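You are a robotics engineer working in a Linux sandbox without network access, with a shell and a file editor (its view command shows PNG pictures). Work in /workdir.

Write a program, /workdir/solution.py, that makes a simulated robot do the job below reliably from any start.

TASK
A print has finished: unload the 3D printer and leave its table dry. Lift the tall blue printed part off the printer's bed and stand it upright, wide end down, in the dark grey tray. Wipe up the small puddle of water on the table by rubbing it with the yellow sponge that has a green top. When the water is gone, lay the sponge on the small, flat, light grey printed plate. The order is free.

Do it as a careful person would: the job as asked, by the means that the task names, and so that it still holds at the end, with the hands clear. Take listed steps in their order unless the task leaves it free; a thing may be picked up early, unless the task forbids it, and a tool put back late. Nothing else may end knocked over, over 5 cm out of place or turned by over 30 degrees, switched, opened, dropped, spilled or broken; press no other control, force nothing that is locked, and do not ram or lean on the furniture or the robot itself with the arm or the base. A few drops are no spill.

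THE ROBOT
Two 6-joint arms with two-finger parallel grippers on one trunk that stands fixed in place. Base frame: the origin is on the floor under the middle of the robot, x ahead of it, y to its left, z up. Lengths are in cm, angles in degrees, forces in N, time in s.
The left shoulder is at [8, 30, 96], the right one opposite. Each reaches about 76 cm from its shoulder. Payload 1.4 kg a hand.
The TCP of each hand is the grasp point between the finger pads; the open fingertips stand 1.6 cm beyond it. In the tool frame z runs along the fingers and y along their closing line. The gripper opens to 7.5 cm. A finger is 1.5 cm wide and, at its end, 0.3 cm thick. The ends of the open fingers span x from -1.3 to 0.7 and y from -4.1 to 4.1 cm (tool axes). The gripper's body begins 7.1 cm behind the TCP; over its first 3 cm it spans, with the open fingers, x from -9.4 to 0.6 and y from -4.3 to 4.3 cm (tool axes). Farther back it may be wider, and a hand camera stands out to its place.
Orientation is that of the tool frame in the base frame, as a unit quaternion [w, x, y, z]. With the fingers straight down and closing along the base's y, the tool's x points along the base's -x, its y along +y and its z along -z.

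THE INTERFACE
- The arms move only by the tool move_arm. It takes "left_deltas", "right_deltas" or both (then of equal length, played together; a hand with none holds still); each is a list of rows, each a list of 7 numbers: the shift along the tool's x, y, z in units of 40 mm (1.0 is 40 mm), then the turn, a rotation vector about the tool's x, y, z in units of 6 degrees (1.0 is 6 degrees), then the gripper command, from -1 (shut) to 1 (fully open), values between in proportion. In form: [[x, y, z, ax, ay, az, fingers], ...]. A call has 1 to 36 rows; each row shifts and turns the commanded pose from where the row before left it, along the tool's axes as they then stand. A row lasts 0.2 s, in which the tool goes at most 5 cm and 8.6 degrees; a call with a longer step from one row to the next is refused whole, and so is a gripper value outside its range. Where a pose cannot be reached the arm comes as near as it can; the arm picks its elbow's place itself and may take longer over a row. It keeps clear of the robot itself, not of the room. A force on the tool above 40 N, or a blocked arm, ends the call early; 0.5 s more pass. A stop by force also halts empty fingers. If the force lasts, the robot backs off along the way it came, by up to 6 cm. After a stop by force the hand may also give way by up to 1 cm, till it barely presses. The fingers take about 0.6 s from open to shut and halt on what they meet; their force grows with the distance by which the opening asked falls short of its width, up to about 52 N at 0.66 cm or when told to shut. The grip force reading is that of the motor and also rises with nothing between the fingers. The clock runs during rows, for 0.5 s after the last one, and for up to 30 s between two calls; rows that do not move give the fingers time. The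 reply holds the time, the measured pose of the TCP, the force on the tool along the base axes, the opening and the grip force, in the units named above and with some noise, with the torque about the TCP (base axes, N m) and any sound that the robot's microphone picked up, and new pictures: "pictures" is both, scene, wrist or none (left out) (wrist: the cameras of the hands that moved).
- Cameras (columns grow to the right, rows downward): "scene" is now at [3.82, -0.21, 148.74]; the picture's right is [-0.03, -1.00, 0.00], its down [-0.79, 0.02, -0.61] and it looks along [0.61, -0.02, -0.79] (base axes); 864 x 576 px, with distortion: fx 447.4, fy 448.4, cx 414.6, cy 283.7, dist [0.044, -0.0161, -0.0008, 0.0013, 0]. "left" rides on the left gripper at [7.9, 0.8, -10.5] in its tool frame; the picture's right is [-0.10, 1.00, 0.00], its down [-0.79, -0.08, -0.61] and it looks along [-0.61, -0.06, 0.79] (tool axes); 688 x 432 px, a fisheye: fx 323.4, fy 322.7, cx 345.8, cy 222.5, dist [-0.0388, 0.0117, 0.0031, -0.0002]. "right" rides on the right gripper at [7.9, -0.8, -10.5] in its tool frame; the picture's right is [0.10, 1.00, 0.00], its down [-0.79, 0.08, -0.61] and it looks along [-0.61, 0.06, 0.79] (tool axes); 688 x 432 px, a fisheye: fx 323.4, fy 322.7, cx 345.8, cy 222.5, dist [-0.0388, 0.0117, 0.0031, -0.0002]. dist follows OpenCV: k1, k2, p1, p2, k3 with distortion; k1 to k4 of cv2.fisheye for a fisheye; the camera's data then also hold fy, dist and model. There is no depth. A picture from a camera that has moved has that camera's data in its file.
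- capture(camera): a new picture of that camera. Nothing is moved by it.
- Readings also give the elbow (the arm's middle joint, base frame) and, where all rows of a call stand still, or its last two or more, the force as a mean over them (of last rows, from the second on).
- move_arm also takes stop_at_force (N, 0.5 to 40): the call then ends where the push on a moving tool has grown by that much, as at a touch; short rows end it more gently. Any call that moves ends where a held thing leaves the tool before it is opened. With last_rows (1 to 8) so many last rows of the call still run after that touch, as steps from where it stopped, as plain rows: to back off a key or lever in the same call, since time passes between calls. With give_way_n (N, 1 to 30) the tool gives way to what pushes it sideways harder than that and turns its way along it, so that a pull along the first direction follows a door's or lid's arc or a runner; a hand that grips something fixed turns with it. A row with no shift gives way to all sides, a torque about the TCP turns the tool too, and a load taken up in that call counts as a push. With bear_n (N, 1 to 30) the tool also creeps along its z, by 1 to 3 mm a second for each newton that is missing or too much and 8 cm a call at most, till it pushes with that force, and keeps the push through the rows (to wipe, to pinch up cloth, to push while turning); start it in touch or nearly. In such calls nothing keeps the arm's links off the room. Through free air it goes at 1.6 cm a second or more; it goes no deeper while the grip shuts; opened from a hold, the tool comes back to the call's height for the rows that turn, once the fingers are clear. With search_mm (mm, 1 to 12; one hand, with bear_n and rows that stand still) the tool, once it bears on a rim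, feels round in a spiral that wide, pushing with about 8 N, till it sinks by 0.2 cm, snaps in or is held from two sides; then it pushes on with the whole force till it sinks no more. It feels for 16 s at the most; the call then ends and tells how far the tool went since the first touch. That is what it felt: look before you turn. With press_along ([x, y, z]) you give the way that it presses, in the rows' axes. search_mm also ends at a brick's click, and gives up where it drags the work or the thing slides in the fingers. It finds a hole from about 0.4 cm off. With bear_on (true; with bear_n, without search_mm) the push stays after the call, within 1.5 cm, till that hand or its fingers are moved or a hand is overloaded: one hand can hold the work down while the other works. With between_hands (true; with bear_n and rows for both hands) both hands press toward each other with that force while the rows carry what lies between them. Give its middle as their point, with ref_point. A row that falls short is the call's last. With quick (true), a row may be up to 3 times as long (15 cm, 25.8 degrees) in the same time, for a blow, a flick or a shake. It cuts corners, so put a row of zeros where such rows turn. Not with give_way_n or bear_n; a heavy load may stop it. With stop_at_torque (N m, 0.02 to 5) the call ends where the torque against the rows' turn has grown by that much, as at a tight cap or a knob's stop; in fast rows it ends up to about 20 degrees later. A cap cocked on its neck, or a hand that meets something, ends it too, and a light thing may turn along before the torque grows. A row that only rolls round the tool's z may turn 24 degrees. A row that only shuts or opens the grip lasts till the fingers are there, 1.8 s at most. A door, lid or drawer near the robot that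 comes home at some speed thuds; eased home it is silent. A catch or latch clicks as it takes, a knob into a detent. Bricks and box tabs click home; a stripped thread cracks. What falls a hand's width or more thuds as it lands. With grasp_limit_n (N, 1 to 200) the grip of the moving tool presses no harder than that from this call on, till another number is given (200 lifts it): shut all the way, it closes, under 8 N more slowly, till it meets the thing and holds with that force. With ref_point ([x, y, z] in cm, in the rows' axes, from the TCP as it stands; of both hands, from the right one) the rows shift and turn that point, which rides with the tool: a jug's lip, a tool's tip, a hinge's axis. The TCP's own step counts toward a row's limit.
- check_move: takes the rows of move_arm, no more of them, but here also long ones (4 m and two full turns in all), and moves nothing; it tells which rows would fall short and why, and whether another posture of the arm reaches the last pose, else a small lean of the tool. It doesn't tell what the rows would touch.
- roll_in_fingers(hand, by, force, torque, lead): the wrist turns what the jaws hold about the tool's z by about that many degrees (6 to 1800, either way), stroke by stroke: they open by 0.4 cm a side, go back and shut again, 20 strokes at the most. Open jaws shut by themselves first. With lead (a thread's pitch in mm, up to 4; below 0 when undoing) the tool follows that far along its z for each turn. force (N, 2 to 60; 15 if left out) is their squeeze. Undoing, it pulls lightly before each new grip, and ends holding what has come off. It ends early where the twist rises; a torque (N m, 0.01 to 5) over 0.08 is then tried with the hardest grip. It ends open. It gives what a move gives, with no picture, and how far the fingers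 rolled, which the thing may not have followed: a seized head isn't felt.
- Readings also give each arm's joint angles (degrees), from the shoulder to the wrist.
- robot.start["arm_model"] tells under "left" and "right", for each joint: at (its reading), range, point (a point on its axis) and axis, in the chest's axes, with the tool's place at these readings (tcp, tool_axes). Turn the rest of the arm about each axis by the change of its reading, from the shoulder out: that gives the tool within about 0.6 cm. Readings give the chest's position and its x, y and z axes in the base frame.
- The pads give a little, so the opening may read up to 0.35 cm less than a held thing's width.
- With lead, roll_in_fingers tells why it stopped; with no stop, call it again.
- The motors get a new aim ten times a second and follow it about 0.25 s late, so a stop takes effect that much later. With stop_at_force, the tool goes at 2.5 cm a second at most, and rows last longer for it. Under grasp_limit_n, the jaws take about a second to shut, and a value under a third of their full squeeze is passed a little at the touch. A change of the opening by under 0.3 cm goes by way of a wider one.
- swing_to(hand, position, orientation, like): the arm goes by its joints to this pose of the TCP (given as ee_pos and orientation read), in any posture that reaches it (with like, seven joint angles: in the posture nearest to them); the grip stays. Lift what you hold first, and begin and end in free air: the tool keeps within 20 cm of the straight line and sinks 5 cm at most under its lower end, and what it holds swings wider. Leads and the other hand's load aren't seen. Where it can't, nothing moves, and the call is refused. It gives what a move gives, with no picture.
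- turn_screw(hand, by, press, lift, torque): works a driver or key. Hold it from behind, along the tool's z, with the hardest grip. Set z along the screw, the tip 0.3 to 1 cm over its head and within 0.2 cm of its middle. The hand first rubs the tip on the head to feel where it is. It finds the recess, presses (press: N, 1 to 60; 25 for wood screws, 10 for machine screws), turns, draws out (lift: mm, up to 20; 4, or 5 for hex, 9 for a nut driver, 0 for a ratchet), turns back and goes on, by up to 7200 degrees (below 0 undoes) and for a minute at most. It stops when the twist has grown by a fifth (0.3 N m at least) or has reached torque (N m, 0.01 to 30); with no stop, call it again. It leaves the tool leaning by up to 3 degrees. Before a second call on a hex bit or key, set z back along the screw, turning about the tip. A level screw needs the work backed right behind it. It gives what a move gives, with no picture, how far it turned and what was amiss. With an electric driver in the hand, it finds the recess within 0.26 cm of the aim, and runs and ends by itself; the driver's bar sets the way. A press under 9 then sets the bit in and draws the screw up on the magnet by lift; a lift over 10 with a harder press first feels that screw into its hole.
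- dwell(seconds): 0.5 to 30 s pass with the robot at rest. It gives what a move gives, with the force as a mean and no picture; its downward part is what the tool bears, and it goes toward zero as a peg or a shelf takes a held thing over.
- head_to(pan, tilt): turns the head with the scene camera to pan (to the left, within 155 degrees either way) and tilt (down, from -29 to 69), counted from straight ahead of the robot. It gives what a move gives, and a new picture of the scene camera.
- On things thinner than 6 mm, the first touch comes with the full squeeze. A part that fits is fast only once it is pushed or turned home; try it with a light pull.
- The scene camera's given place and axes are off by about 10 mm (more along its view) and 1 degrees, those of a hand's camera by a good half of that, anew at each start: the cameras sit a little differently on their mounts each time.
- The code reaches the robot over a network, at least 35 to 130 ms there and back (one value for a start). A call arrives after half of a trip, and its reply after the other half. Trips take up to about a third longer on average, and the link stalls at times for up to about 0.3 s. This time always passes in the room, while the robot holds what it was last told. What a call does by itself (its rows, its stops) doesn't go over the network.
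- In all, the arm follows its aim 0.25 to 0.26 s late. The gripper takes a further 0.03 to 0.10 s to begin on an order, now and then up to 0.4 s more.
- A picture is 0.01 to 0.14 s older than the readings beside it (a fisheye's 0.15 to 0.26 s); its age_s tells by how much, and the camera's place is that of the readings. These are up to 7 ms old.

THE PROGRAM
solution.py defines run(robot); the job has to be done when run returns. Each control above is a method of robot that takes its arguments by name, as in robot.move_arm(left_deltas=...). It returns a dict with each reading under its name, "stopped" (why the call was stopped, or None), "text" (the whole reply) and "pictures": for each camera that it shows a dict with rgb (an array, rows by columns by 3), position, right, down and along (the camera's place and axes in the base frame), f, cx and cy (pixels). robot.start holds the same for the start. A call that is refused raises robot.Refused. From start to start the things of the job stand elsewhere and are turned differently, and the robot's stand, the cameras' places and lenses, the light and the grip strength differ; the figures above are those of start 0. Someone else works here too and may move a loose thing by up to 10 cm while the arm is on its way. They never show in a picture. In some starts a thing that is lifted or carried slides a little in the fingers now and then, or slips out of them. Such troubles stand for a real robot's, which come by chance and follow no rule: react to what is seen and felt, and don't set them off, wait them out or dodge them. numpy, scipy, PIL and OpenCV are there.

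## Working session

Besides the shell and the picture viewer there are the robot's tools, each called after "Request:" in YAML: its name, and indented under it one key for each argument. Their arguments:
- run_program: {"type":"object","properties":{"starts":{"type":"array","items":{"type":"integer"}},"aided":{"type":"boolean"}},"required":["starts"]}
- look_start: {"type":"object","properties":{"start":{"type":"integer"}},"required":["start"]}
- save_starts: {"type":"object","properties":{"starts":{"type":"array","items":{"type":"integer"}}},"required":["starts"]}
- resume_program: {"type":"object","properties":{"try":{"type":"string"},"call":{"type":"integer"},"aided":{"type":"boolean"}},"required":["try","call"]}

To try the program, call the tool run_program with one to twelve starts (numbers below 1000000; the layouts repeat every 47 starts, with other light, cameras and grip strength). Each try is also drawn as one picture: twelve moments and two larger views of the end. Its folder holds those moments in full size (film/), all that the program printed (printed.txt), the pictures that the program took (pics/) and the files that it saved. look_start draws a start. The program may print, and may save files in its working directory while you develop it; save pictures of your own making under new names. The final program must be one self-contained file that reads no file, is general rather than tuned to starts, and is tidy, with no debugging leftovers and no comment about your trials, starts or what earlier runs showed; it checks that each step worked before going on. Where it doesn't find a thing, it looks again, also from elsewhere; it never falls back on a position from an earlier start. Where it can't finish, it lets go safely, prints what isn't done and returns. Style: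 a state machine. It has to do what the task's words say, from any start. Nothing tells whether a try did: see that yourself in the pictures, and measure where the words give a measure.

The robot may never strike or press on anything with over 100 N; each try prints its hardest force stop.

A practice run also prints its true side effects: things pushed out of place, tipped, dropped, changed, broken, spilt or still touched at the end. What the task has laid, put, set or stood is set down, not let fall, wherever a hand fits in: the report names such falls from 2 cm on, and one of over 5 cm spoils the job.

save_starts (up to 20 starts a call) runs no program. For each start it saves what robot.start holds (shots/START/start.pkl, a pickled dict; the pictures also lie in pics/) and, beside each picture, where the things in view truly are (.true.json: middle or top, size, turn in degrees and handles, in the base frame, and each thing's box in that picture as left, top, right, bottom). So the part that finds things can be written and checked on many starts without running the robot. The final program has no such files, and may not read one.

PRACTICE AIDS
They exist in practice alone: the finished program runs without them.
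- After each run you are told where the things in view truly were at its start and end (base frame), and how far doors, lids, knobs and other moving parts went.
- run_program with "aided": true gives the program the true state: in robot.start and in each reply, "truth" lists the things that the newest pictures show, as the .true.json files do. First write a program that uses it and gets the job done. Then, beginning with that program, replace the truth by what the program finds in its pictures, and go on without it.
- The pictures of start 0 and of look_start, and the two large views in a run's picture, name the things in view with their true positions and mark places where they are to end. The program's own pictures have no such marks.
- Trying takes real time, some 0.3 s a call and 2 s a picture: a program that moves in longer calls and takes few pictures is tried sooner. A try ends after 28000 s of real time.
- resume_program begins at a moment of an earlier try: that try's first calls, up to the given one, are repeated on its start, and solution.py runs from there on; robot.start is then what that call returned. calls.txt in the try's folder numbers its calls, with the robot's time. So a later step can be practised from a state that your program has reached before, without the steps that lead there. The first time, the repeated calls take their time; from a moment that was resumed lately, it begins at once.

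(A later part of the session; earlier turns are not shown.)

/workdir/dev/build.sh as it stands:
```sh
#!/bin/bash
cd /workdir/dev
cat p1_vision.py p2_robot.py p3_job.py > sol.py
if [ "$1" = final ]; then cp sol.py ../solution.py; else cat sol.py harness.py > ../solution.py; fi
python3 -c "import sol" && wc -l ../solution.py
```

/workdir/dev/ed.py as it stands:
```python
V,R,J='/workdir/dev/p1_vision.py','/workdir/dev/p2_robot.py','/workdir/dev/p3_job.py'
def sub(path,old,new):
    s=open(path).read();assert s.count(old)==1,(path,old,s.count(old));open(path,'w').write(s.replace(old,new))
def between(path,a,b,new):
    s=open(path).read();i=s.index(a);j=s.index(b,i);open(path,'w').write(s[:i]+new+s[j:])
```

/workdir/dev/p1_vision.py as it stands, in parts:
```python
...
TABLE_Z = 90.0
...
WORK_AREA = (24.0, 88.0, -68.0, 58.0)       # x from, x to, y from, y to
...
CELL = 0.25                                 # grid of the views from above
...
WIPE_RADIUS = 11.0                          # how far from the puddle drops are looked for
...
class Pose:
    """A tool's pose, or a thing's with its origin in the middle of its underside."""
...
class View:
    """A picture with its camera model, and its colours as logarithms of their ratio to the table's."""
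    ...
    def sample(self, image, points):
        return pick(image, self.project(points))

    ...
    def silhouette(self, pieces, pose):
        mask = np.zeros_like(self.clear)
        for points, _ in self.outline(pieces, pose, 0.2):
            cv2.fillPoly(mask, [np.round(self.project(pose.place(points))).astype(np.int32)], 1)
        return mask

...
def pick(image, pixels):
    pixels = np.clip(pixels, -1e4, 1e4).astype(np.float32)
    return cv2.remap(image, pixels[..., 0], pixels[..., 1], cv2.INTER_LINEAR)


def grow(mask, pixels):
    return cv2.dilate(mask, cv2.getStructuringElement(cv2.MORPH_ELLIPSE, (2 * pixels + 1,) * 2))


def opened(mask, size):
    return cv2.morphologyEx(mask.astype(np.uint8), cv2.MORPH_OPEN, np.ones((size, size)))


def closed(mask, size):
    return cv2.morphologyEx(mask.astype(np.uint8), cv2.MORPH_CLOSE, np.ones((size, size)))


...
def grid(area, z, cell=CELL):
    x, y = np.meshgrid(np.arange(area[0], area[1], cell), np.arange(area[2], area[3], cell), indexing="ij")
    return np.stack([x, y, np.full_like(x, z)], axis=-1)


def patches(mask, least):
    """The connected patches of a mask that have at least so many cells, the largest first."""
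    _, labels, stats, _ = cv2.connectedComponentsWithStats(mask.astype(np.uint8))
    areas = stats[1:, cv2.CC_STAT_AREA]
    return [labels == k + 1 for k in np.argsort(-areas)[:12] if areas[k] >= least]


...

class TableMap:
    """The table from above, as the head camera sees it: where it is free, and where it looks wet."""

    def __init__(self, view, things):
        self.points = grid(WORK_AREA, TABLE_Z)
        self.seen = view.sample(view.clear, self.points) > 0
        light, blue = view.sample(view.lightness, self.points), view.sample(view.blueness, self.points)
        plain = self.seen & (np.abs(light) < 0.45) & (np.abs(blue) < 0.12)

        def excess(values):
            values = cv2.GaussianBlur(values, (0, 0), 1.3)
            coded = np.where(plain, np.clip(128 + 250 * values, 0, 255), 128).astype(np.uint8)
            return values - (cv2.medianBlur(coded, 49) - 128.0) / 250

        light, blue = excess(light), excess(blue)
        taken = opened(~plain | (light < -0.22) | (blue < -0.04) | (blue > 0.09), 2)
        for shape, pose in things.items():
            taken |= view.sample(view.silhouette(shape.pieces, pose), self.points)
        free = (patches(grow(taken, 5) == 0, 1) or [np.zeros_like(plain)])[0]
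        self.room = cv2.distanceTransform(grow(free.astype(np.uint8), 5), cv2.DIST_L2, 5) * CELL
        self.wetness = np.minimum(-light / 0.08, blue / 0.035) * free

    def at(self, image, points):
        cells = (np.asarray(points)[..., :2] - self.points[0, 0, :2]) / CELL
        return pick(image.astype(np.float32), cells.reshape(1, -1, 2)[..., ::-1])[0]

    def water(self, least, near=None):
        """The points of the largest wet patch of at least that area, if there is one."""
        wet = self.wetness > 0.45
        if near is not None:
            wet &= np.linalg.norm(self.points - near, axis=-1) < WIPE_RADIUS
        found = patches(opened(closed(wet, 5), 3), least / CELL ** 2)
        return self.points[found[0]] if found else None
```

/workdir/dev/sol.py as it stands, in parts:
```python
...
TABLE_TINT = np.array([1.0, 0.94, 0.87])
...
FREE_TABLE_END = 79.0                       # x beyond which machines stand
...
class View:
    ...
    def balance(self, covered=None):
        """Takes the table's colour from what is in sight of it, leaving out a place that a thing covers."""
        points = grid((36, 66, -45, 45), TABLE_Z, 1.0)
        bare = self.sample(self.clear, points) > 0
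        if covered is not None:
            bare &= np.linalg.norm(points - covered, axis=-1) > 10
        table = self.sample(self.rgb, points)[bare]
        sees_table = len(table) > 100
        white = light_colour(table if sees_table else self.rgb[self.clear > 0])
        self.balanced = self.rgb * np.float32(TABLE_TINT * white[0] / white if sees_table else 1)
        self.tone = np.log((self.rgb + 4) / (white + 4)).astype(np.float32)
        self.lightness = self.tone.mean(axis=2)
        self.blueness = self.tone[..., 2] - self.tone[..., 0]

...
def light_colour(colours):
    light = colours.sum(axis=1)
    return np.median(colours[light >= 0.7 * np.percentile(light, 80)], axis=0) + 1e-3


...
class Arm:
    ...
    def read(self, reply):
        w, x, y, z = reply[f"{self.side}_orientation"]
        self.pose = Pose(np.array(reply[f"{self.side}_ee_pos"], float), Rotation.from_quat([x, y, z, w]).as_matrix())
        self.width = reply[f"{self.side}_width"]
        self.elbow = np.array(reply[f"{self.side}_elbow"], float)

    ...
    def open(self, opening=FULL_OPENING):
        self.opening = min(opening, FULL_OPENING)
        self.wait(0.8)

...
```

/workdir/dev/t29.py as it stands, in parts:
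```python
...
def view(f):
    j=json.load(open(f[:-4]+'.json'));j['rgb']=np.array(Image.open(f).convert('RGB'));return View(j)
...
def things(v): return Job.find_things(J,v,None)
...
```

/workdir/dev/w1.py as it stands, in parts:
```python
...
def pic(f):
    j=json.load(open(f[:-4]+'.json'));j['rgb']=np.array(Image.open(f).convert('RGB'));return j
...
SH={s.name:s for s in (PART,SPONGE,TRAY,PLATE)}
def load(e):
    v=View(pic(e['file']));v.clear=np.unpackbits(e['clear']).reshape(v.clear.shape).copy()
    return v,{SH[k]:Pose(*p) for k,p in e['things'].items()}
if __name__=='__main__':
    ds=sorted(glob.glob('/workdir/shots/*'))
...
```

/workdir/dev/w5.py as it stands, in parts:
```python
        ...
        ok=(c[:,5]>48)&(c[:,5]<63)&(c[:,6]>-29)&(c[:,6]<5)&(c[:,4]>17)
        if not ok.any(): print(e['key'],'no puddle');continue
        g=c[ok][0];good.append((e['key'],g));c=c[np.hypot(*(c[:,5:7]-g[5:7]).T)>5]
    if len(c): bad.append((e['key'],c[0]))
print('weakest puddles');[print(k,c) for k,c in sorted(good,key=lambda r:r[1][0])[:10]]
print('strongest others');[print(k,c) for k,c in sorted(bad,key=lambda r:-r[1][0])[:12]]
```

View /workdir/dev/z.jpg

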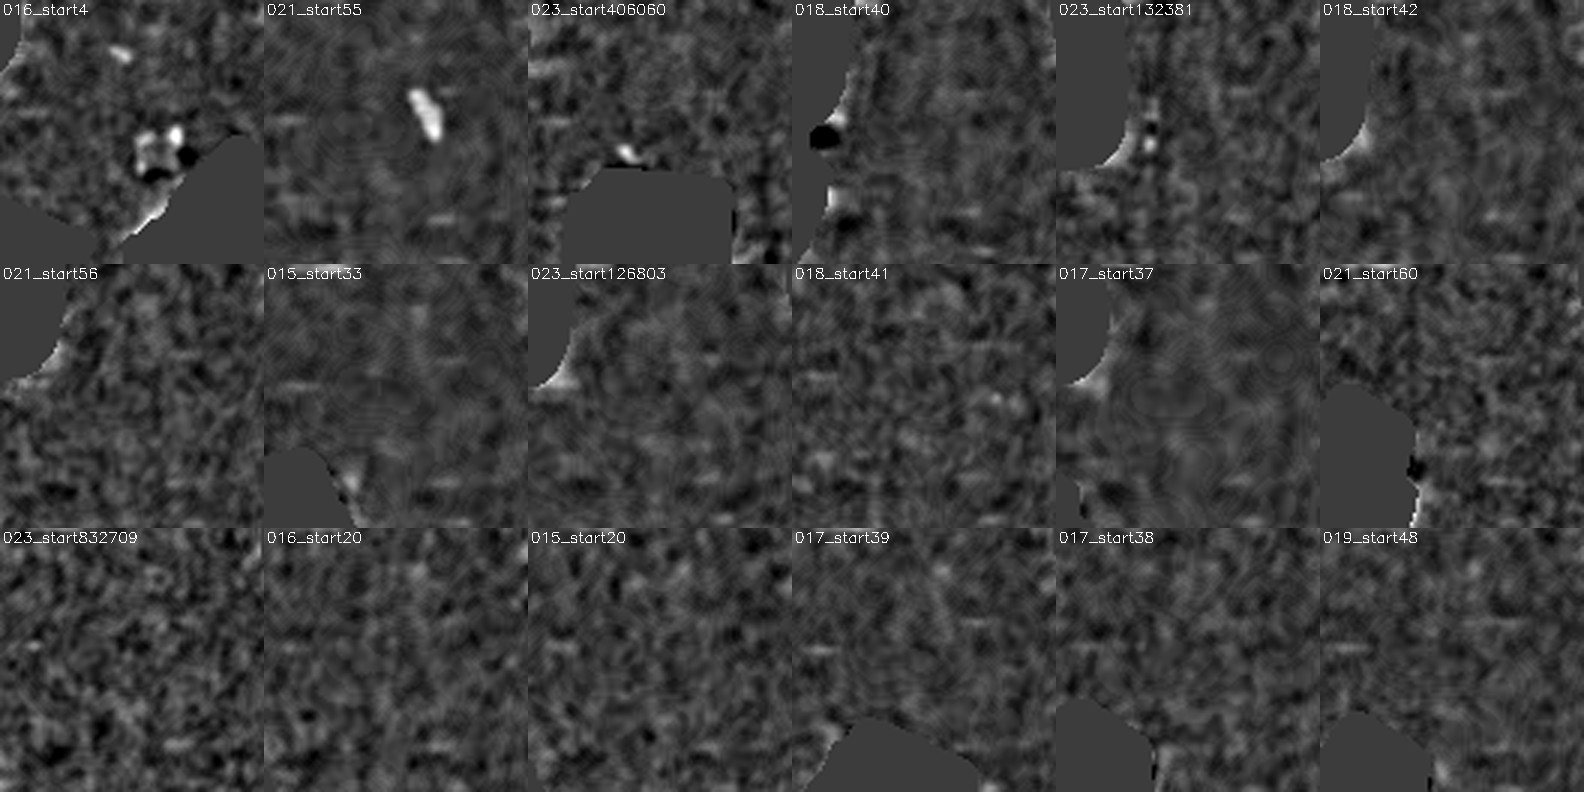

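```bash
cd /workdir/dev; cp p1_vision.py v1/p1_before_glare.py; cp p3_job.py v1/p3_before_glare.py; python3 - <<'E'
from ed import *
s=open(V).read();i=s.index('class TableMap:')
s=s[:i]+'''class TableMap:
    """The table from above, as the head camera sees it: where it is free, and where it looks wet.

    Water is darker and bluer than the table round it and, unlike a shadow, has a sharp rim. Glare
    fills the picture's red channel first, so darkness is read from the blue one, and hue only outside it.
    """

    def __init__(self, view, things):
        self.points = grid(WORK_AREA, TABLE_Z)
        light, blue, red = (cv2.GaussianBlur(view.sample(image, self.points), (0, 0), 1.2)
                            for image in (view.tone[..., 2], view.blueness, view.rgb[..., 0]))
        glare = red > 250
        plain = (view.sample(view.clear, self.points) > 0) & (np.abs(light) < 0.45)
        lit = plain & ~glare & (light > -0.2)
        blue = np.where(glare, 0, blue - (np.median(blue[lit]) if lit.any() else 0))
        plain &= np.abs(blue) < 0.12

        def excess(values, size):
            coded = np.where(plain, np.clip(128 + 250 * values, 0, 255), 128).astype(np.uint8)
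            return values - (cv2.medianBlur(coded, size) - 127.5) / 250

        dark, blue = -excess(light, 49), excess(blue, 49)
        taken = opened(~plain | (dark > 0.24) | (blue < -0.045) | (blue > 0.1), 2)
        for shape, pose in things.items():
            taken |= view.sample(view.silhouette(shape.pieces, pose), self.points)
        free = (patches(grow(taken, 5) == 0, 1) or [np.zeros_like(plain)])[0]
        bare = grow(free.astype(np.uint8), 5)
        self.room = (cv2.distanceTransform(bare, cv2.DIST_L2, 5) - cv2.distanceTransform(1 - bare, cv2.DIST_L2, 5)) * CELL
        self.wet = opened(closed((dark > 0.035) & ((blue > 0.015) | glare) & free, 5), 3)
        self.rim = cv2.morphologyEx(light, cv2.MORPH_GRADIENT, np.ones((5, 5)))
        self.speckle = (cv2.medianBlur(np.clip(128 + 250 * light, 0, 255).astype(np.uint8), 15) - 127.5) / 250 - light

    def at(self, image, points):
        cells = (np.asarray(points)[..., :2] - self.points[0, 0, :2]) / CELL
        return pick(image.astype(np.float32), cells.reshape(1, -1, 2)[..., ::-1])[0]

    def water(self, least, near=None):
        """The points of the largest wet patch of at least that area, if there is one."""
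        wet = self.wet > 0
        if near is not None:
            wet &= np.linalg.norm(self.points - near, axis=-1) < WIPE_RADIUS
        found = patches(wet, least / CELL ** 2)
        return self.points[found[0]] if found else None
'''
open(V,'w').write(s)
E
./build.sh; cat > w9.py <<'E'
from w1 import *
E=pickle.load(open('w1.pkl','rb'))
gain=float(sys.argv[1]) if len(sys.argv)>1 else 0
def load2(e):
    p=pic(e['file'])
    if gain:
        v=View(p);red=np.median(v.sample(v.rgb,grid((46,62,-24,-4),TABLE_Z,1))[...,0])
        p['rgb']=np.clip(p['rgb']*max(1,gain/red),0,255).round()
    v=View(p);v.clear=np.unpackbits(e['clear']).reshape(v.clear.shape).copy()
    return v,{SH[k]:Pose(*p) for k,p in e['things'].items()}
def one(a):
    e,first=a
    v,th=load2(e);T=TableMap(v,th);c=[]
    for p in patches(T.wet,4/CELL**2):
        rim=cv2.morphologyEx(p.astype(np.uint8),cv2.MORPH_GRADIENT,np.ones((3,3)))>0
        c.append((np.percentile(T.rim[rim],25),np.median(T.rim[rim]),p.sum()*CELL**2,*T.points[p].mean(0)[:2]))
    return e['key'],first,np.array(c).reshape(-1,5)
if __name__=='__main__':
    np.set_printoptions(precision=3,suppress=True,linewidth=150)
    seen=set();A=[];good=[];bad=[]
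    for e in E:
        run=e['key'].split(':')[0];A.append((e,run not in seen or run[:3] in('012','013','014') or '774174' in run));seen.add(run)
    with Pool() as P: R=P.map(one,A)
    for key,first,c in R:
        if first:
            ok=(c[:,3]>48)&(c[:,3]<63)&(c[:,4]>-29)&(c[:,4]<5)&(c[:,2]>9)
            if not ok.any(): print(key,'no puddle');continue
            g=c[ok][c[ok][:,0].argmax()];good.append((key,g));c=c[np.hypot(*(c[:,3:5]-g[3:5]).T)>1]
        bad+=[(key,x) for x in c]
    print('weakest puddles');[print(k,c) for k,c in sorted(good,key=lambda r:r[1][1])[:5]]
    print('areas',np.percentile([c[2] for k,c in good],[0,2,50,98,100]))
    print('strongest others',len(bad));[print(k,c) for k,c in sorted(bad,key=lambda r:-r[1][1])[:8]]
    print('largest others');[print(k,c) for k,c in sorted(bad,key=lambda r:-r[1][2])[:4]]
E
python3 w9.py; python3 w9.py 275;  python3 w9.py 300
```

```text
1508 ../solution.py
3061 no puddle
weakest puddles
3072 [  0.022   0.067  14.062  58.181 -15.35 ]
3065 [  0.068   0.084  25.125  56.678 -14.448]
020_start53:016 [  0.075   0.086  22.75   55.363 -14.08 ]
3073 [  0.077   0.089  25.188  58.502 -25.386]
023_start774174:133 [  0.037   0.089  15.812  56.703 -16.069]
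areas [14.062 20.524 24.5   28.    28.812]
strongest others 18
3088 [ 0.198  0.237  6.188 79.53  -0.078]
016_start24:016 [  0.154   0.176   4.125  80.553 -18.841]
3051 [  0.071   0.174   6.     84.844 -24.401]
015_start32:155 [  0.044   0.133  12.     82.911 -20.418]
3090 [  0.038   0.133   7.938  84.724 -20.927]
14 [  0.037   0.132   4.     85.457 -24.207]
3059 [  0.099   0.124   8.562  80.604 -22.573]
3089 [  0.037   0.115   6.312  84.339 -21.713]
largest others
015_start32:155 [  0.044   0.133  12.     82.911 -20.418]
3088 [ 0.049  0.11  10.    84.162 -9.948]
015_start32:012 [  0.03    0.076   9.938  83.06  -20.473]
3059 [  0.099   0.124   8.562  80.604 -22.573]
23 no puddle
24 no puddle
3003 no puddle
3026 no puddle
3031 no puddle
3041 no puddle
3064 no puddle
3073 no puddle
3081 no puddle
3092 no puddle
3094 no puddle
3101 no puddle
7 no puddle
9 no puddle
019_start48:016 no puddle
020_start48:016 no puddle
023_start644957:012 no puddle
023_start832709:016 no puddle
weakest puddles
26 [  0.015   0.03   11.     55.754 -20.683]
3037 [  0.03    0.039  19.875  51.498 -15.391]
3027 [  0.035   0.044  18.938  56.909 -14.677]
3069 [  0.036   0.045  23.875  57.63  -15.227]
0 [  0.019   0.046  13.125  52.38  -12.232]
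areas [10.875 13.125 24.75  32.672 33.562]
strongest others 528
3083 [  0.176   0.214   4.188  76.772 -15.257]
3093 [  0.176   0.196   4.     82.941 -23.172]
3085 [  0.175   0.195   4.062  80.588 -19.946]
3051 [  0.151   0.187   4.625  81.497 -21.101]
3088 [ 0.145  0.187  7.5   79.552 -0.31 ]
3014 [  0.139   0.183   4.125  82.92  -22.133]
3089 [  0.139   0.176   4.062  78.381 -17.927]
44 [  0.059   0.162   9.125  82.745 -20.688]
largest others
18 [ 0.032  0.039 71.688 66.727 10.833]
023_start644957:124 [  0.065   0.084  44.125  80.915 -42.466]
18 [ 0.037  0.046 41.25  67.154 33.092]
023_start774174:133 [  0.031   0.059  39.375  62.62  -38.013]
12 no puddle
13 no puddle
14 no puddle
2 no puddle
2003 no puddle
2007 no puddle
2008 no puddle
2014 no puddle
2018 no puddle
21 no puddle
22 no puddle
23 no puddle
24 no puddle
25 no puddle
26 no puddle
27 no puddle
3 no puddle
3001 no puddle
3003 no puddle
3006 no puddle
3014 no puddle
3015 no puddle
3018 no puddle
3024 no puddle
3025 no puddle
3026 no puddle
3027 no puddle
3028 no puddle
3031 no puddle
3032 no puddle
3034 no puddle
3037 no puddle
3041 no puddle
3044 no puddle
3046 no puddle
3047 no puddle
3049 no puddle
3051 no puddle
3056 no puddle
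3058 no puddle
3059 no puddle
3062 no puddle
3065 no puddle
3069 no puddle
3073 no puddle
3078 no puddle
3079 no puddle
3081 no puddle
3082 no puddle
3083 no puddle
3085 no puddle
3088 no puddle
3089 no puddle
3090 no puddle
3092 no puddle
3093 no puddle
3095 no puddle
3096 no puddle
3099 no puddle
31 no puddle
3101 no puddle
32 no puddle
33 no puddle
37 no puddle
38 no puddle
44 no puddle
6 no puddle
8 no puddle
9 no puddle
015_start22:012 no puddle
015_start31:012 no puddle
015_start32:012 no puddle
015_start33:012 no puddle
016_start24:016 no puddle
017_start24:016 no puddle
017_start37:016 no puddle
018_start44:012 no puddle
019_start48:016 no puddle
020_start48:016 no puddle
020_start53:016 no puddle
021_start56:016 no puddle
021_start60:012 no puddle
023_start132381:012 no puddle
023_start236614:016 no puddle
023_start644957:012 no puddle
weakest puddles
3038 [  0.013   0.027  13.438  53.566 -16.526]
3100 [  0.014   0.029   9.812  52.053 -11.594]
3087 [  0.025   0.032  20.625  52.745 -10.458]
10 [  0.02    0.032  15.938  58.932 -14.303]
2019 [ 0.025  0.035 22.25  51.476 -9.582]
areas [ 9.562 11.275 28.    33.812 34.312]
strongest others 1659
023_start644957:124 [  0.16    0.205   5.688  62.695 -66.58 ]
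3100 [  0.145   0.202   4.688  77.03  -16.09 ]
018_start44:123 [  0.144   0.182   4.562  77.798 -16.983]
023_start236614:134 [  0.139   0.17    4.312  81.464 -19.996]
018_start46:012 [  0.037   0.14   10.625  83.965 -19.896]
018_start46:127 [  0.035   0.14   10.812  83.714 -19.854]
023_start774174:133 [  0.082   0.139   6.812  67.319 -66.95 ]
46 [  0.042   0.138   9.062  84.143 -20.028]
largest others
18 [  0.042   0.052 137.812  67.639  17.792]
3061 [ 0.036  0.043 85.625 68.33  34.457]
012_start4:095 [ 0.038  0.05  71.875 49.382 39.093]
013_start4:096 [ 0.036  0.053 71.438 49.353 39.056]
```

```bash
cd /workdir/dev; cat > w10.py <<'E'
from w1 import *
E={e['key']:e for e in pickle.load(open('w1.pkl','rb'))}
ims=[]
for k in sys.argv[1:]:
    e=E[k];v,th=load(e);T=TableMap(v,th);P=T.points
    light, blue, red = (cv2.GaussianBlur(v.sample(image, P), (0, 0), 1.2) for image in (v.tone[..., 2], v.blueness, v.rgb[..., 0]))
    glare=red>250;plain=(v.sample(v.clear,P)>0)&(np.abs(light)<.45);lit=plain&~glare&(light>-.2)
    c=np.unravel_index(np.linalg.norm(P-[57.5,-15,90],axis=-1).argmin(),light.shape)
    print(k,np.percentile(blue[lit],[10,25,50,75,90]).round(3),'puddle',blue[c],light[c],red[c],lit.sum(),glare.sum())
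    fl=lambda m:cv2.resize(m[::-1,::-1],(504,256),interpolation=cv2.INTER_NEAREST)
    g=lambda m:np.dstack([np.clip(m,0,255).astype('uint8')]*3)
    a=g(128+900*(blue-np.median(blue[lit])));a[glare,0]=255
    ims.append(np.hstack([fl(v.sample(v.rgb,P).astype('uint8')),fl(a),fl(g(T.wet*150.+80*(T.room>0)))]))
Image.fromarray(np.vstack(ims)).save('z.jpg',quality=88)
E
python3 w10.py 3061 3072 023_start774174:133 3065
```

```text
3061 [-0.073 -0.066 -0.056 -0.037  0.032] puddle 0.071863905 0.04259145 247.09673 10251 50492
3072 [-0.029 -0.022 -0.016 -0.007  0.043] puddle 0.040655915 -0.048850544 230.20944 24618 32913
023_start774174:133 [-0.041 -0.029 -0.02  -0.011 -0.001] puddle 0.026242163 -0.05444136 230.7042 45435 29918
3065 [-0.054 -0.047 -0.04  -0.032  0.018] puddle 0.021027926 -0.034317117 240.552 14542 45999
```

View /workdir/dev/z.jpg

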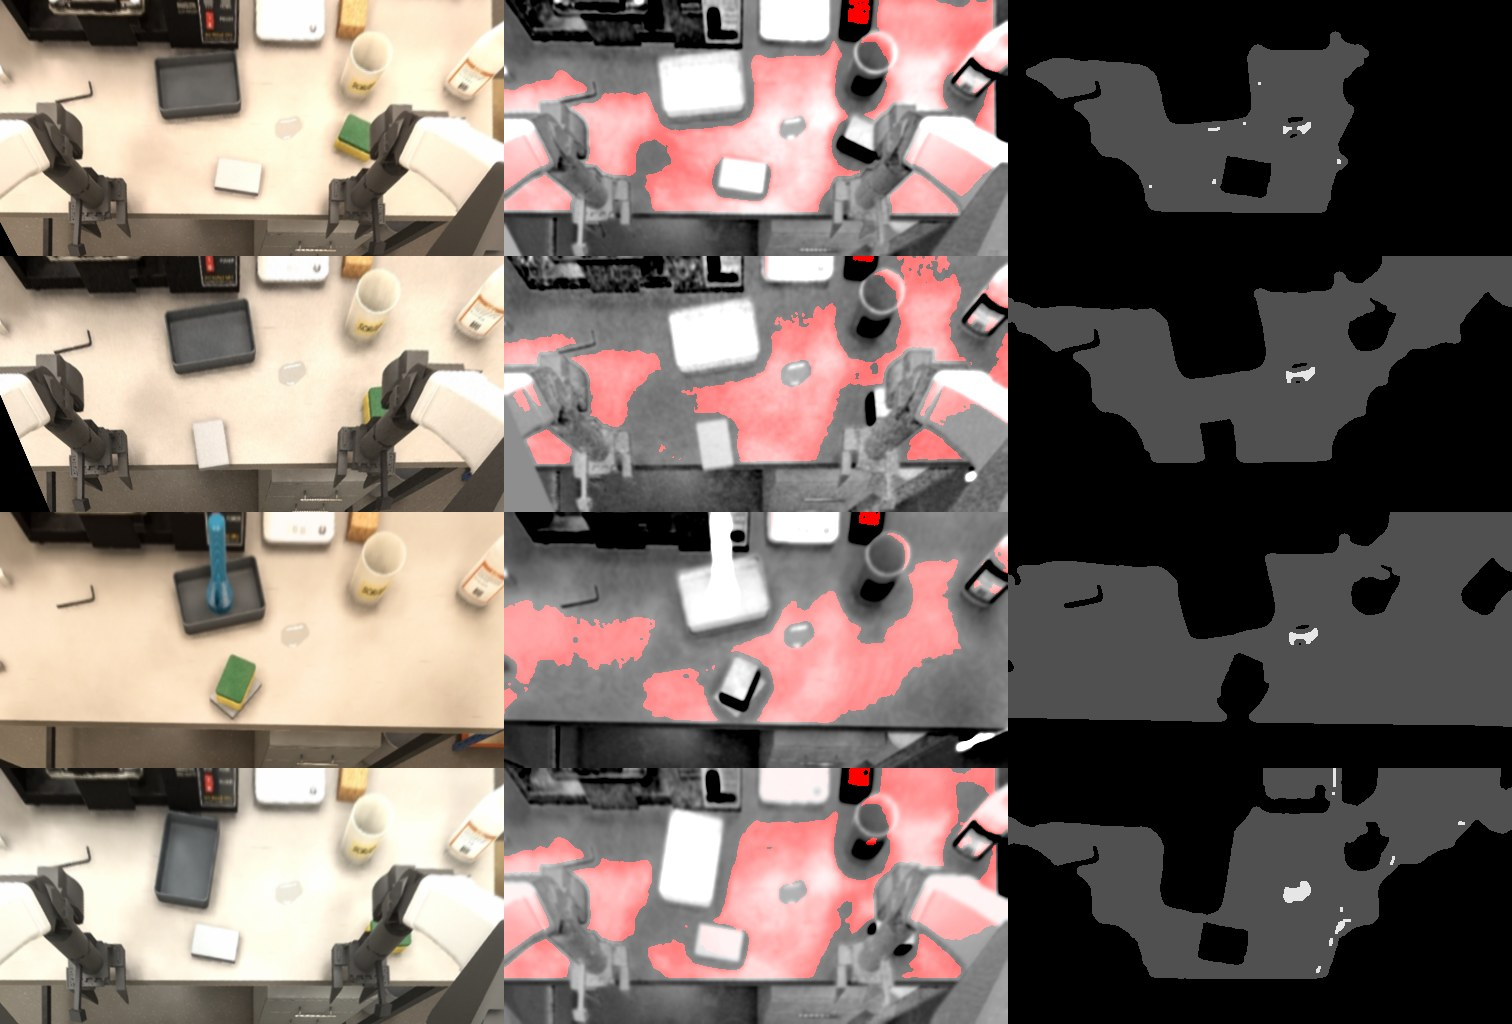

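```bash
cd /workdir/dev; python3 - <<'E'
from ed import *
sub(V,"""        plain &= np.abs(blue) < 0.12

        def excess(values, size):
            coded = np.where(plain, np.clip(128 + 250 * values, 0, 255), 128).astype(np.uint8)
            return values - (cv2.medianBlur(coded, size) - 127.5) / 250

        dark, blue = -excess(light, 49), excess(blue, 49)
        taken = opened(~plain | (dark > 0.24) | (blue < -0.045) | (blue > 0.1), 2)
""","""        table = plain & (np.abs(blue) < 0.12)
        dark, blue = -excess(light, table, 49), excess(blue, table, 49)
        taken = opened(~plain | (dark > 0.24) | (blue < -0.045), 2) | opened((blue > 0.1) & (dark < 0.035), 9)
""")
sub(V,"class TableMap:",'''def excess(values, trusted, size):
    """How far values lie above the median of their neighbours, of which those not trusted count as zero."""
    coded = np.where(trusted, np.clip(128 + 250 * values, 0, 255), 128).astype(np.uint8)
    return values - (cv2.medianBlur(coded, size) - 127.5) / 250


class TableMap:''')
sub(V,"self.speckle = (cv2.medianBlur(np.clip(128 + 250 * light, 0, 255).astype(np.uint8), 15) - 127.5) / 250 - light","self.speckle = -excess(light, True, 15)\n        self.dark = dark")
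E
./build.sh; python3 - <<'E'
s=open('/workdir/dev/w9.py').read()
s=s.replace("c.append((np.percentile(T.rim[rim],25),","m=p.astype(np.uint8);ring=grow(m,4)>grow(m,2)\n        if T.points[p].mean(0)[0]>FREE_TABLE_END: continue\n        c.append((np.median(T.dark[p])-np.percentile(T.dark[ring],75),").replace("patches(T.wet,4/","patches(T.wet,9/").replace("r[1][1]","r[1][0]").replace("print(key,'no puddle');","print(key,'no puddle',end='; ');")
open('/workdir/dev/w9.py','w').write(s)
E
python3 w9.py; python3 w9.py 265;  python3 w9.py 280
```

```text
1510 ../solution.py
weakest puddles
3073 [  0.065   0.089  25.188  58.502 -25.386]
3017 [  0.066   0.094  20.125  57.489 -18.441]
9 [  0.068   0.098  19.375  56.758 -18.84 ]
023_start132381:012 [  0.069   0.092  23.562  52.387 -14.955]
3026 [  0.07    0.096  22.812  56.852 -23.951]
areas [19.375 20.898 24.562 28.    28.812]
strongest others 1
016_start4:456 [ 0.001  0.068 12.438 58.406 16.06 ]
largest others
016_start4:456 [ 0.001  0.068 12.438 58.406 16.06 ]
3026 no puddle; 3073 no puddle; 9 no puddle; 019_start48:016 no puddle; 020_start48:016 no puddle; 023_start644957:012 no puddle; weakest puddles
3101 [ 0.029  0.036 21.312 50.203 -8.81 ]
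3092 [  0.029   0.038  15.125  56.411 -13.94 ]
3031 [  0.044   0.052  22.062  51.222 -23.239]
3081 [  0.047   0.054  26.312  55.858 -21.22 ]
3003 [  0.048   0.052  28.25   58.777 -14.371]
areas [15.125 22.505 27.438 31.688 32.875]
strongest others 23
016_start4:456 [  0.034   0.067  10.688  55.44  -23.801]
3065 [  0.008   0.018  20.312  50.852 -26.7  ]
3061 [ 0.006  0.013 11.    46.923 22.307]
016_start4:456 [-0.007  0.066 16.312 58.708 16.177]
017_start4:149 [ -0.012   0.019  16.5    37.41  -36.484]
015_start4:330 [ -0.012   0.019  17.25   37.454 -36.203]
3078 [ -0.013   0.069  13.438  74.498 -50.577]
3072 [ -0.023   0.032  16.375  50.237 -27.283]
largest others
3065 [  0.008   0.018  20.312  50.852 -26.7  ]
3078 [ -0.091   0.052  17.875  58.019 -47.477]
3031 [ -0.046   0.044  17.25   39.457 -38.34 ]
015_start4:330 [ -0.012   0.019  17.25   37.454 -36.203]
23 no puddle; 24 no puddle; 26 no puddle; 3003 no puddle; 3026 no puddle; 3027 no puddle; 3031 no puddle; 3032 no puddle; 3037 no puddle; 3041 no puddle; 3069 no puddle; 3073 no puddle; 3081 no puddle; 3092 no puddle; 3101 no puddle; 9 no puddle; 017_start24:016 no puddle; 019_start48:016 no puddle; 020_start48:016 no puddle; 023_start644957:012 no puddle; weakest puddles
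015_start33:012 [ -0.094   0.073  13.875  60.16  -22.188]
3089 [  0.012   0.024  10.125  51.937 -12.153]
016_start24:016 [  0.02    0.026  16.625  55.844 -19.06 ]
8 [  0.021   0.026  12.375  54.909 -20.83 ]
3065 [  0.025   0.03   13.938  56.454 -14.478]
areas [10.125 16.655 27.562 32.74  34.188]
strongest others 297
3062 [  0.024   0.028  12.812  38.641 -46.27 ]
30 [ 0.021  0.025 11.938 40.98  27.547]
2003 [ 0.019  0.025 12.625 42.647 24.739]
3079 [ 0.019  0.025 15.    53.14  25.548]
7 [  0.018   0.028  10.188  38.817 -46.928]
3076 [ 0.018  0.03  13.25  43.496 27.539]
2013 [ 0.018  0.031  9.125 51.392 23.647]
3021 [  0.017   0.024  11.188  36.862 -49.281]
largest others
18 [-0.106  0.04  77.062 67.148 10.705]
18 [-0.128  0.049 46.125 67.358 33.071]
023_start774174:133 [ -0.078   0.059  41.375  62.781 -38.003]
017_start4:149 [ -0.075   0.053  39.438  63.313 -44.117]
```

```bash
cd /workdir/dev; python3 - <<'E'
from ed import *
sub(V,'''        light, blue, red = (cv2.GaussianBlur(view.sample(image, self.points), (0, 0), 1.2)
                            for image in (view.tone[..., 2], view.blueness, view.rgb[..., 0]))
        glare = red > 250
''','''        light, blue, peak = (cv2.GaussianBlur(view.sample(image, self.points), (0, 0), 1.2)
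                             for image in (view.tone[..., view.white.argmin()], view.blueness, view.rgb.max(axis=2)))
        glare = peak > 250
''')
sub(V,'''        white = light_colour(table if sees_table else self.rgb[self.clear > 0])
        self.balanced = self.rgb * np.float32(TABLE_TINT * white[0] / white if sees_table else 1)
        self.tone = np.log((self.rgb + 4) / (white + 4)).astype(np.float32)
''','''        self.white = light_colour(table if sees_table else self.rgb[self.clear > 0])
        self.balanced = self.rgb * np.float32(TABLE_TINT * self.white[0] / self.white if sees_table else 1)
        self.tone = np.log((self.rgb + 4) / (self.white + 4)).astype(np.float32)
''')
s=open('/workdir/dev/w9.py').read()
s=s.replace("[...,0])","[...,1])")
open('/workdir/dev/w9.py','w').write(s)
E
./build.sh; cat > w11.py <<'E'
from w1 import *
E=pickle.load(open('w1.pkl','rb'));seen=set();A=[]
for e in E:
    run=e['key'].split(':')[0].split('start')[-1]
    if run in seen: continue
    seen.add(run);v=View(pic(e['file']));A.append(np.median(v.sample(v.rgb,grid((46,62,-24,-4),TABLE_Z,1)).reshape(-1,3),0))
A=np.array(A);np.set_printoptions(precision=3,suppress=True,linewidth=150)
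print(len(A));print('G',np.percentile(A[:,1],[0,2,10,50,90,95,98,100]));print('B/R',np.percentile(np.log(A[:,2]/A[:,0]),[0,2,10,50,90,98,100]))
E
python3 w11.py; python3 w9.py; python3 w9.py 250;  python3 w9.py 262
```

```text
1510 ../solution.py
190
G [138.596 151.06  163.048 185.581 214.21  224.899 241.057 254.692]
B/R [-0.377 -0.265 -0.221 -0.131 -0.053 -0.008  0.144]
weakest puddles
3017 [  0.066   0.094  20.125  57.489 -18.441]
023_start132381:012 [  0.069   0.092  23.562  52.387 -14.955]
3026 [  0.07    0.096  22.812  56.852 -23.951]
020_start53:016 [  0.072   0.086  22.75   55.363 -14.08 ]
18 [  0.073   0.093  22.125  57.636 -27.672]
areas [20.125 21.155 24.562 28.627 30.438]
strongest others 1
016_start4:456 [ 0.001  0.068 12.438 58.406 16.06 ]
largest others
016_start4:456 [ 0.001  0.068 12.438 58.406 16.06 ]
023_start644957:012 no puddle; weakest puddles
3026 [  0.03    0.038  15.688  56.408 -23.87 ]
3017 [  0.059   0.086  22.625  57.544 -18.812]
23 [  0.067   0.068  26.625  51.168 -24.242]
021_start56:016 [  0.067   0.084  27.188  58.502 -19.52 ]
023_start132381:012 [  0.069   0.086  25.25   52.376 -14.989]
areas [15.688 23.12  27.219 31.832 35.188]
strongest others 92
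016_start4:456 [  0.027   0.069  13.125  55.173 -23.97 ]
3021 [  0.017   0.024  11.25   36.99  -49.236]
7 [  0.017   0.027   9.75   38.785 -47.03 ]
28 [  0.012   0.022  21.875  39.499 -50.212]
29 [ 0.012  0.02  12.312 42.161 24.761]
023_start832709:016 [  0.01    0.026  11.625  78.181 -58.769]
023_start832709:141 [  0.008   0.032  11.25   56.108 -32.878]
019_start52:137 [  0.008   0.025   9.     53.436 -29.495]
largest others
18 [ -0.115   0.048 129.75   67.661  18.668]
3064 [-0.089  0.047 68.25  68.745 18.329]
015_start20:137 [ -0.067   0.043  38.938  63.148 -36.391]
016_start20:161 [ -0.086   0.053  36.188  62.839 -36.024]
3026 no puddle; 023_start644957:012 no puddle; weakest puddles
23 [  0.025   0.033  11.688  51.193 -25.036]
3031 [  0.036   0.046  19.188  51.206 -23.375]
3032 [  0.04    0.047  21.5    55.482 -19.599]
3078 [  0.052   0.058  27.062  53.546 -26.251]
023_start132381:012 [  0.054   0.076  28.     52.371 -14.652]
areas [11.688 23.457 28.125 32.847 34.25 ]
strongest others 379
18 [  0.05    0.066  11.5    70.3   -67.427]
3013 [ 0.02   0.03   9.312 43.602 25.186]
3076 [ 0.019  0.03  14.312 43.656 27.471]
3021 [  0.019   0.024  12.25   36.927 -49.256]
3029 [ 0.019  0.028 21.438 42.214 26.568]
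3102 [ 0.018  0.03  20.875 45.071 25.106]
7 [  0.018   0.029  10.562  38.825 -46.978]
2010 [  0.017   0.025  16.125  36.609 -50.493]
largest others
18 [ -0.117   0.054 138.062  67.706  18.191]
3064 [ -0.109   0.049 120.875  69.824  26.287]
015_start20:137 [ -0.084   0.055  47.125  63.235 -35.778]
023_start774174:133 [ -0.094   0.063  44.438  63.375 -38.27 ]
```

```bash
cd /workdir/dev; cat harness.py; grep -n -A22 "^.*WIPE" ../runs/024_start406060/trace.txt | head -60 | cut -c1-200
```

```text
# ======== development harness (not part of the final program)
import pickle as _pickle, time as _time, traceback as _tb, contextlib as _cl
np.set_printoptions(precision=2, suppress=True, linewidth=200)
_LOG = []
_STATE = ['']
_TRUTH = {}
_NAMES = {"blue part": 'blue printed part', "foot of the blue part": 'blue printed part', "tray": 'finished parts tray', "sponge": 'sponge', "plate": 'grey printed plate'}


class _Proxy:
    def __init__(s, robot):
        s._r = robot; s.start = robot.start; s.Refused = robot.Refused; s.n = 0
        _LOG.append(('start', robot.start))

    def __getattr__(s, name):
        f = getattr(s._r, name)

        def call(**kw):
            r = f(**kw); s.n += 1
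            for t in r.get('truth') or []:
                o = _TRUTH.get(t['name'])
                mine = {'blue printed part': ('FETCH_PART', 'LIFT_PART', 'SET_PART', 'PUT_DOWN'), 'sponge': ('GRASP_SPONGE', 'CHECK_WATER', 'WIPE', 'LAY_SPONGE')}.get(t['name'], ())
                if o and t['name'] in _NAMES.values() and 'centre' in t and np.linalg.norm(np.subtract(t['centre'], o['centre'])) > 1.5 and not (o['st'] in mine and (t['name'] != 'sponge' or o['st'] != 'GRASP_SPONGE' or o['centre'][2] > 94 or t['centre'][2] > 94)) and not (_STATE[0] in mine and t['centre'][2] > 94):
                    print(f"MOVED {t['name']} {o['centre']} -> {t['centre']} yaw {o.get('yaw')} -> {t.get('yaw')} at #{s.n}")
                _TRUTH[t['name']] = {**t, 'st': _STATE[0]}
            q = dict(r); q['pictures'] = {c: {**p, 'rgb': cv2.imencode('.png', np.ascontiguousarray(p['rgb']))[1]} for c, p in (r.get('pictures') or {}).items()}
            q['kw'] = kw; q['call'] = name
            _LOG.append((_STATE[0], q))
            side = 'left' if 'left_deltas' in kw else 'right' if 'right_deltas' in kw else None
            if side:
                w, x, y, z = r[side + '_orientation']; R = Rotation.from_quat([x, y, z, w]).as_matrix()
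                d = np.array(kw[side + '_deltas'])
                print(f"  #{s.n} t={r['time']} {side[0]} n={len(d)} d={np.linalg.norm(d[:, :3].sum(0)) * 4:.1f} at={np.array(r[side + '_ee_pos'])} hd={bearing(R[:, 1]) - 90:.0f} lean={lean_of(R[2]):.1f} w={r[side + '_width']} F={r[side + '_wrist_force']} {'PIC' if q['pictures'] else ''} {r['stopped'] or ''}" + (' | ' + ' '.join(l for l in r['text'].split('\n') if 'sound' in l.lower() or 'heard' in l.lower()) if 'sound' in r['text'].lower() or 'heard' in r['text'].lower() else ''))
            else:
                print(f"  #{s.n} t={r.get('time')} {name} {kw}")
            return r
        return call


def _wrap():
    g = globals()
    bf = g['best_fit']

    def best_fit_logged(view, shape, colour, guesses, *a, **k):
        p = bf(view, shape, colour, guesses, *a, **k)
        t = _TRUTH.get(_NAMES[shape.name])
        tt = f" truth {t['centre']} {t.get('yaw', '')} {t.get('tilt', '')}" if t else ''
        if p is None: print(f"    fit {shape.name} {'hand' if view.fisheye else 'head'}: NONE of {len(guesses)}{tt}")
        else:
            sc = agreement(view, shape, colour, p)
            print(f"    fit {shape.name} {'hand' if view.fisheye else 'head'}: mid {p.place([0, 0, shape.size[2] / 2])} yaw {p.yaw:.0f} tilt {rotvec(swing(UP, p.axes[:, 2]))[:2].round(1)} agr {sc[0]:.2f}/{sc[1]:.2f}{tt}")
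        _LOG[-1][1].setdefault('fits', []).append((shape.name, view.fisheye, None if p is None else (p.at, p.axes), (view.pose.at, view.pose.axes), np.packbits(view.clear), [(q.at, q.axes) for q in guesses]))
        return p
    g['best_fit'] = best_fit_logged
    td = Arm.touch_down

    def td_logged(self, z):
        print('    touch_down to', z.at)
        d = td(self, z); print(f'    touch {d:.2f} above expected, height_error {self.height_error:.2f}'); return d
    Arm.touch_down = td_logged
    lg = Arm.let_go

    def lg_logged(self):
        if _TRUTH and self.side == 'left':
            self.wait(0.2, pictures='wrist'); t = _TRUTH['blue printed part']
            print('    release', t['centre'], t.get('tilt'), 'hand', self.pose.at, 'hd', round(self.heading))
        lg(self)
    Arm.let_go = lg_logged
    for st in State:
        if hasattr(Job, st.name.lower()):
            def mk(f, n):
                def h(self):
                    _STATE[0] = n; print('==', n)
                    out = f(self)
                    if n == 'PREPARE': print('    corr', [a.pose.axes.T @ a.look().given.axes @ a.camera_correction.at for a in self.arms] if 0 else [a.camera_correction.at for a in self.arms])
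                    if n in ('SURVEY', 'CHECK_WATER'): print('    water', None if self.water is None else (self.water.mean(0), len(self.water) * CELL ** 2), self.undone if n == 'SURVEY' else '', 'headcorr', self.head.correction.at, rotvec(self.head.correction.axes))
                    if self.held is not None and n not in ('SURVEY', 'RECOVER'): print(f'    held at {self.held.at} lean {lean_of(self.held.axes[:, 2]):.1f}')
                    return out
                return h
            setattr(Job, st.name.lower(), mk(getattr(Job, st.name.lower()), st.name))


_wrap()
_run = run


def run(robot):
    try:
        with open('trace.txt', 'w') as f, _cl.redirect_stdout(f):
            _run(_Proxy(robot))
    except Exception:
        _tb.print_exc(); print(_tb.format_exc())
    finally:
        _pickle.dump(_LOG, open('log.pkl', 'wb'))
        if _TRUTH:
            for a, b in (('blue printed part', 'finished parts tray'), ('sponge', 'grey printed plate')):
                if a in _TRUTH and b in _TRUTH:
                    print(a[:6], Pose.upright(_TRUTH[b]['centre'], _TRUTH[b]['yaw']).local(_TRUTH[a]['centre']).round(1), _TRUTH[a].get('tilt', ''), end='; ')
        lines = open('trace.txt').read().split('\n')
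        print(' '.join(l[3:] if l.startswith('==') else '\n' + l + '\n' for l in lines if l and not l.startswith(' ')).replace('PREPARE SURVEY APPROACH_PART GRASP_PART LIFT_PART SET_PART SURVEY', 'part-ok').replace('GRASP_SPONGE CHECK_WATER WIPE CHECK_WATER LAY_SPONGE SURVEY', 'sponge-ok'))
118:== WIPE
119-  #70 t=110.3 r n=13 d=40.6 at=[ 51.64  -5.76 103.74] hd=-6 lean=33.5 w=3.09 F=[-4.6, -3.8, -1.2]  
120-  #71 t=112.2 r n=6 d=0.0 at=[ 51.54  -5.85 103.16] hd=-6 lean=32.6 w=3.09 F=[-2.4, -1.4, -1.4]  
121-    touch_down to [52.5  -2.26 95.1 ]
122-  #72 t=113.2 r n=6 d=4.2 at=[ 51.49  -5.59 103.2 ] hd=-7 lean=32.8 w=3.09 F=[-0.4, -1.6, 1.4]  
123-  #73 t=115.0 r n=6 d=0.0 at=[ 51.49  -5.58 103.19] hd=-7 lean=32.8 w=3.09 F=[-0.2, -1.6, 0.4]  
124-  #74 t=116.6 r n=5 d=3.9 at=[51.52 -2.83 99.86] hd=-6 lean=31.9 w=3.09 F=[-2.8, -2.3, -1.3]  
125-  #75 t=118.4 r n=6 d=0.0 at=[51.52 -2.82 99.87] hd=-6 lean=31.9 w=3.09 F=[-1.3, -2.5, -0.4]  
126-  #76 t=119.8 r n=4 d=3.0 at=[51.49 -2.84 96.25] hd=-6 lean=31.3 w=3.09 F=[7.7, 5.5, 3.4]  
127-  #77 t=121.7 r n=6 d=0.0 at=[51.44 -2.86 96.13] hd=-6 lean=31.1 w=3.09 F=[5.1, 4.0, 2.5]  
128-  #78 t=122.5 r n=1 d=0.6 at=[51.4  -2.9  95.12] hd=-6 lean=30.6 w=3.09 F=[8.2, 5.2, 0.9]  
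129-  #79 t=124.3 r n=6 d=0.0 at=[51.39 -2.9  95.12] hd=-6 lean=30.6 w=3.09 F=[5.5, 4.3, 2.1]  
130-  #80 t=125.1 r n=1 d=0.6 at=[51.37 -2.93 94.76] hd=-6 lean=30.8 w=3.09 F=[2.6, 2.2, 0.5]  
131-  #81 t=125.9 r n=1 d=0.6 at=[51.38 -2.87 94.68] hd=-6 lean=31.2 w=3.09 F=[5.6, 4.2, 3.6]  
132-    touch -0.42 above expected, height_error 0.96
133-  #82 t=133.8 r n=36 d=11.2 at=[ 52.16 -13.46  94.59] hd=-6 lean=31.7 w=3.09 F=[4.0, 2.2, 0.9]  
134-  #83 t=139.6 r n=26 d=8.8 at=[51.1  -5.39 95.12] hd=-6 lean=32.0 w=3.09 F=[-9.0, -6.7, -3.5]  
135-  #84 t=141.1 r n=4 d=6.0 at=[ 51.32  -5.26 101.19] hd=-6 lean=32.3 w=3.09 F=[2.6, 1.2, 1.1]  
136-  #85 t=142.9 r n=6 d=0.0 at=[ 51.32  -5.24 101.17] hd=-6 lean=32.2 w=3.09 F=[-2.5, -1.7, -0.7]  
137-    held at [1.77 0.12 3.78] lean 32.1
138-== CHECK_WATER
139-  #86 t=145.9 r n=12 d=37.7 at=[ 42.74 -42.13 102.73] hd=-15 lean=31.2 w=3.09 F=[0.5, 0.3, -0.9]  
140-  #87 t=146.7 r n=1 d=0.0 at=[ 42.74 -42.15 102.73] hd=-15 lean=31.2 w=3.09 F=[-0.7, 0.4, -2.2] PIC 
```

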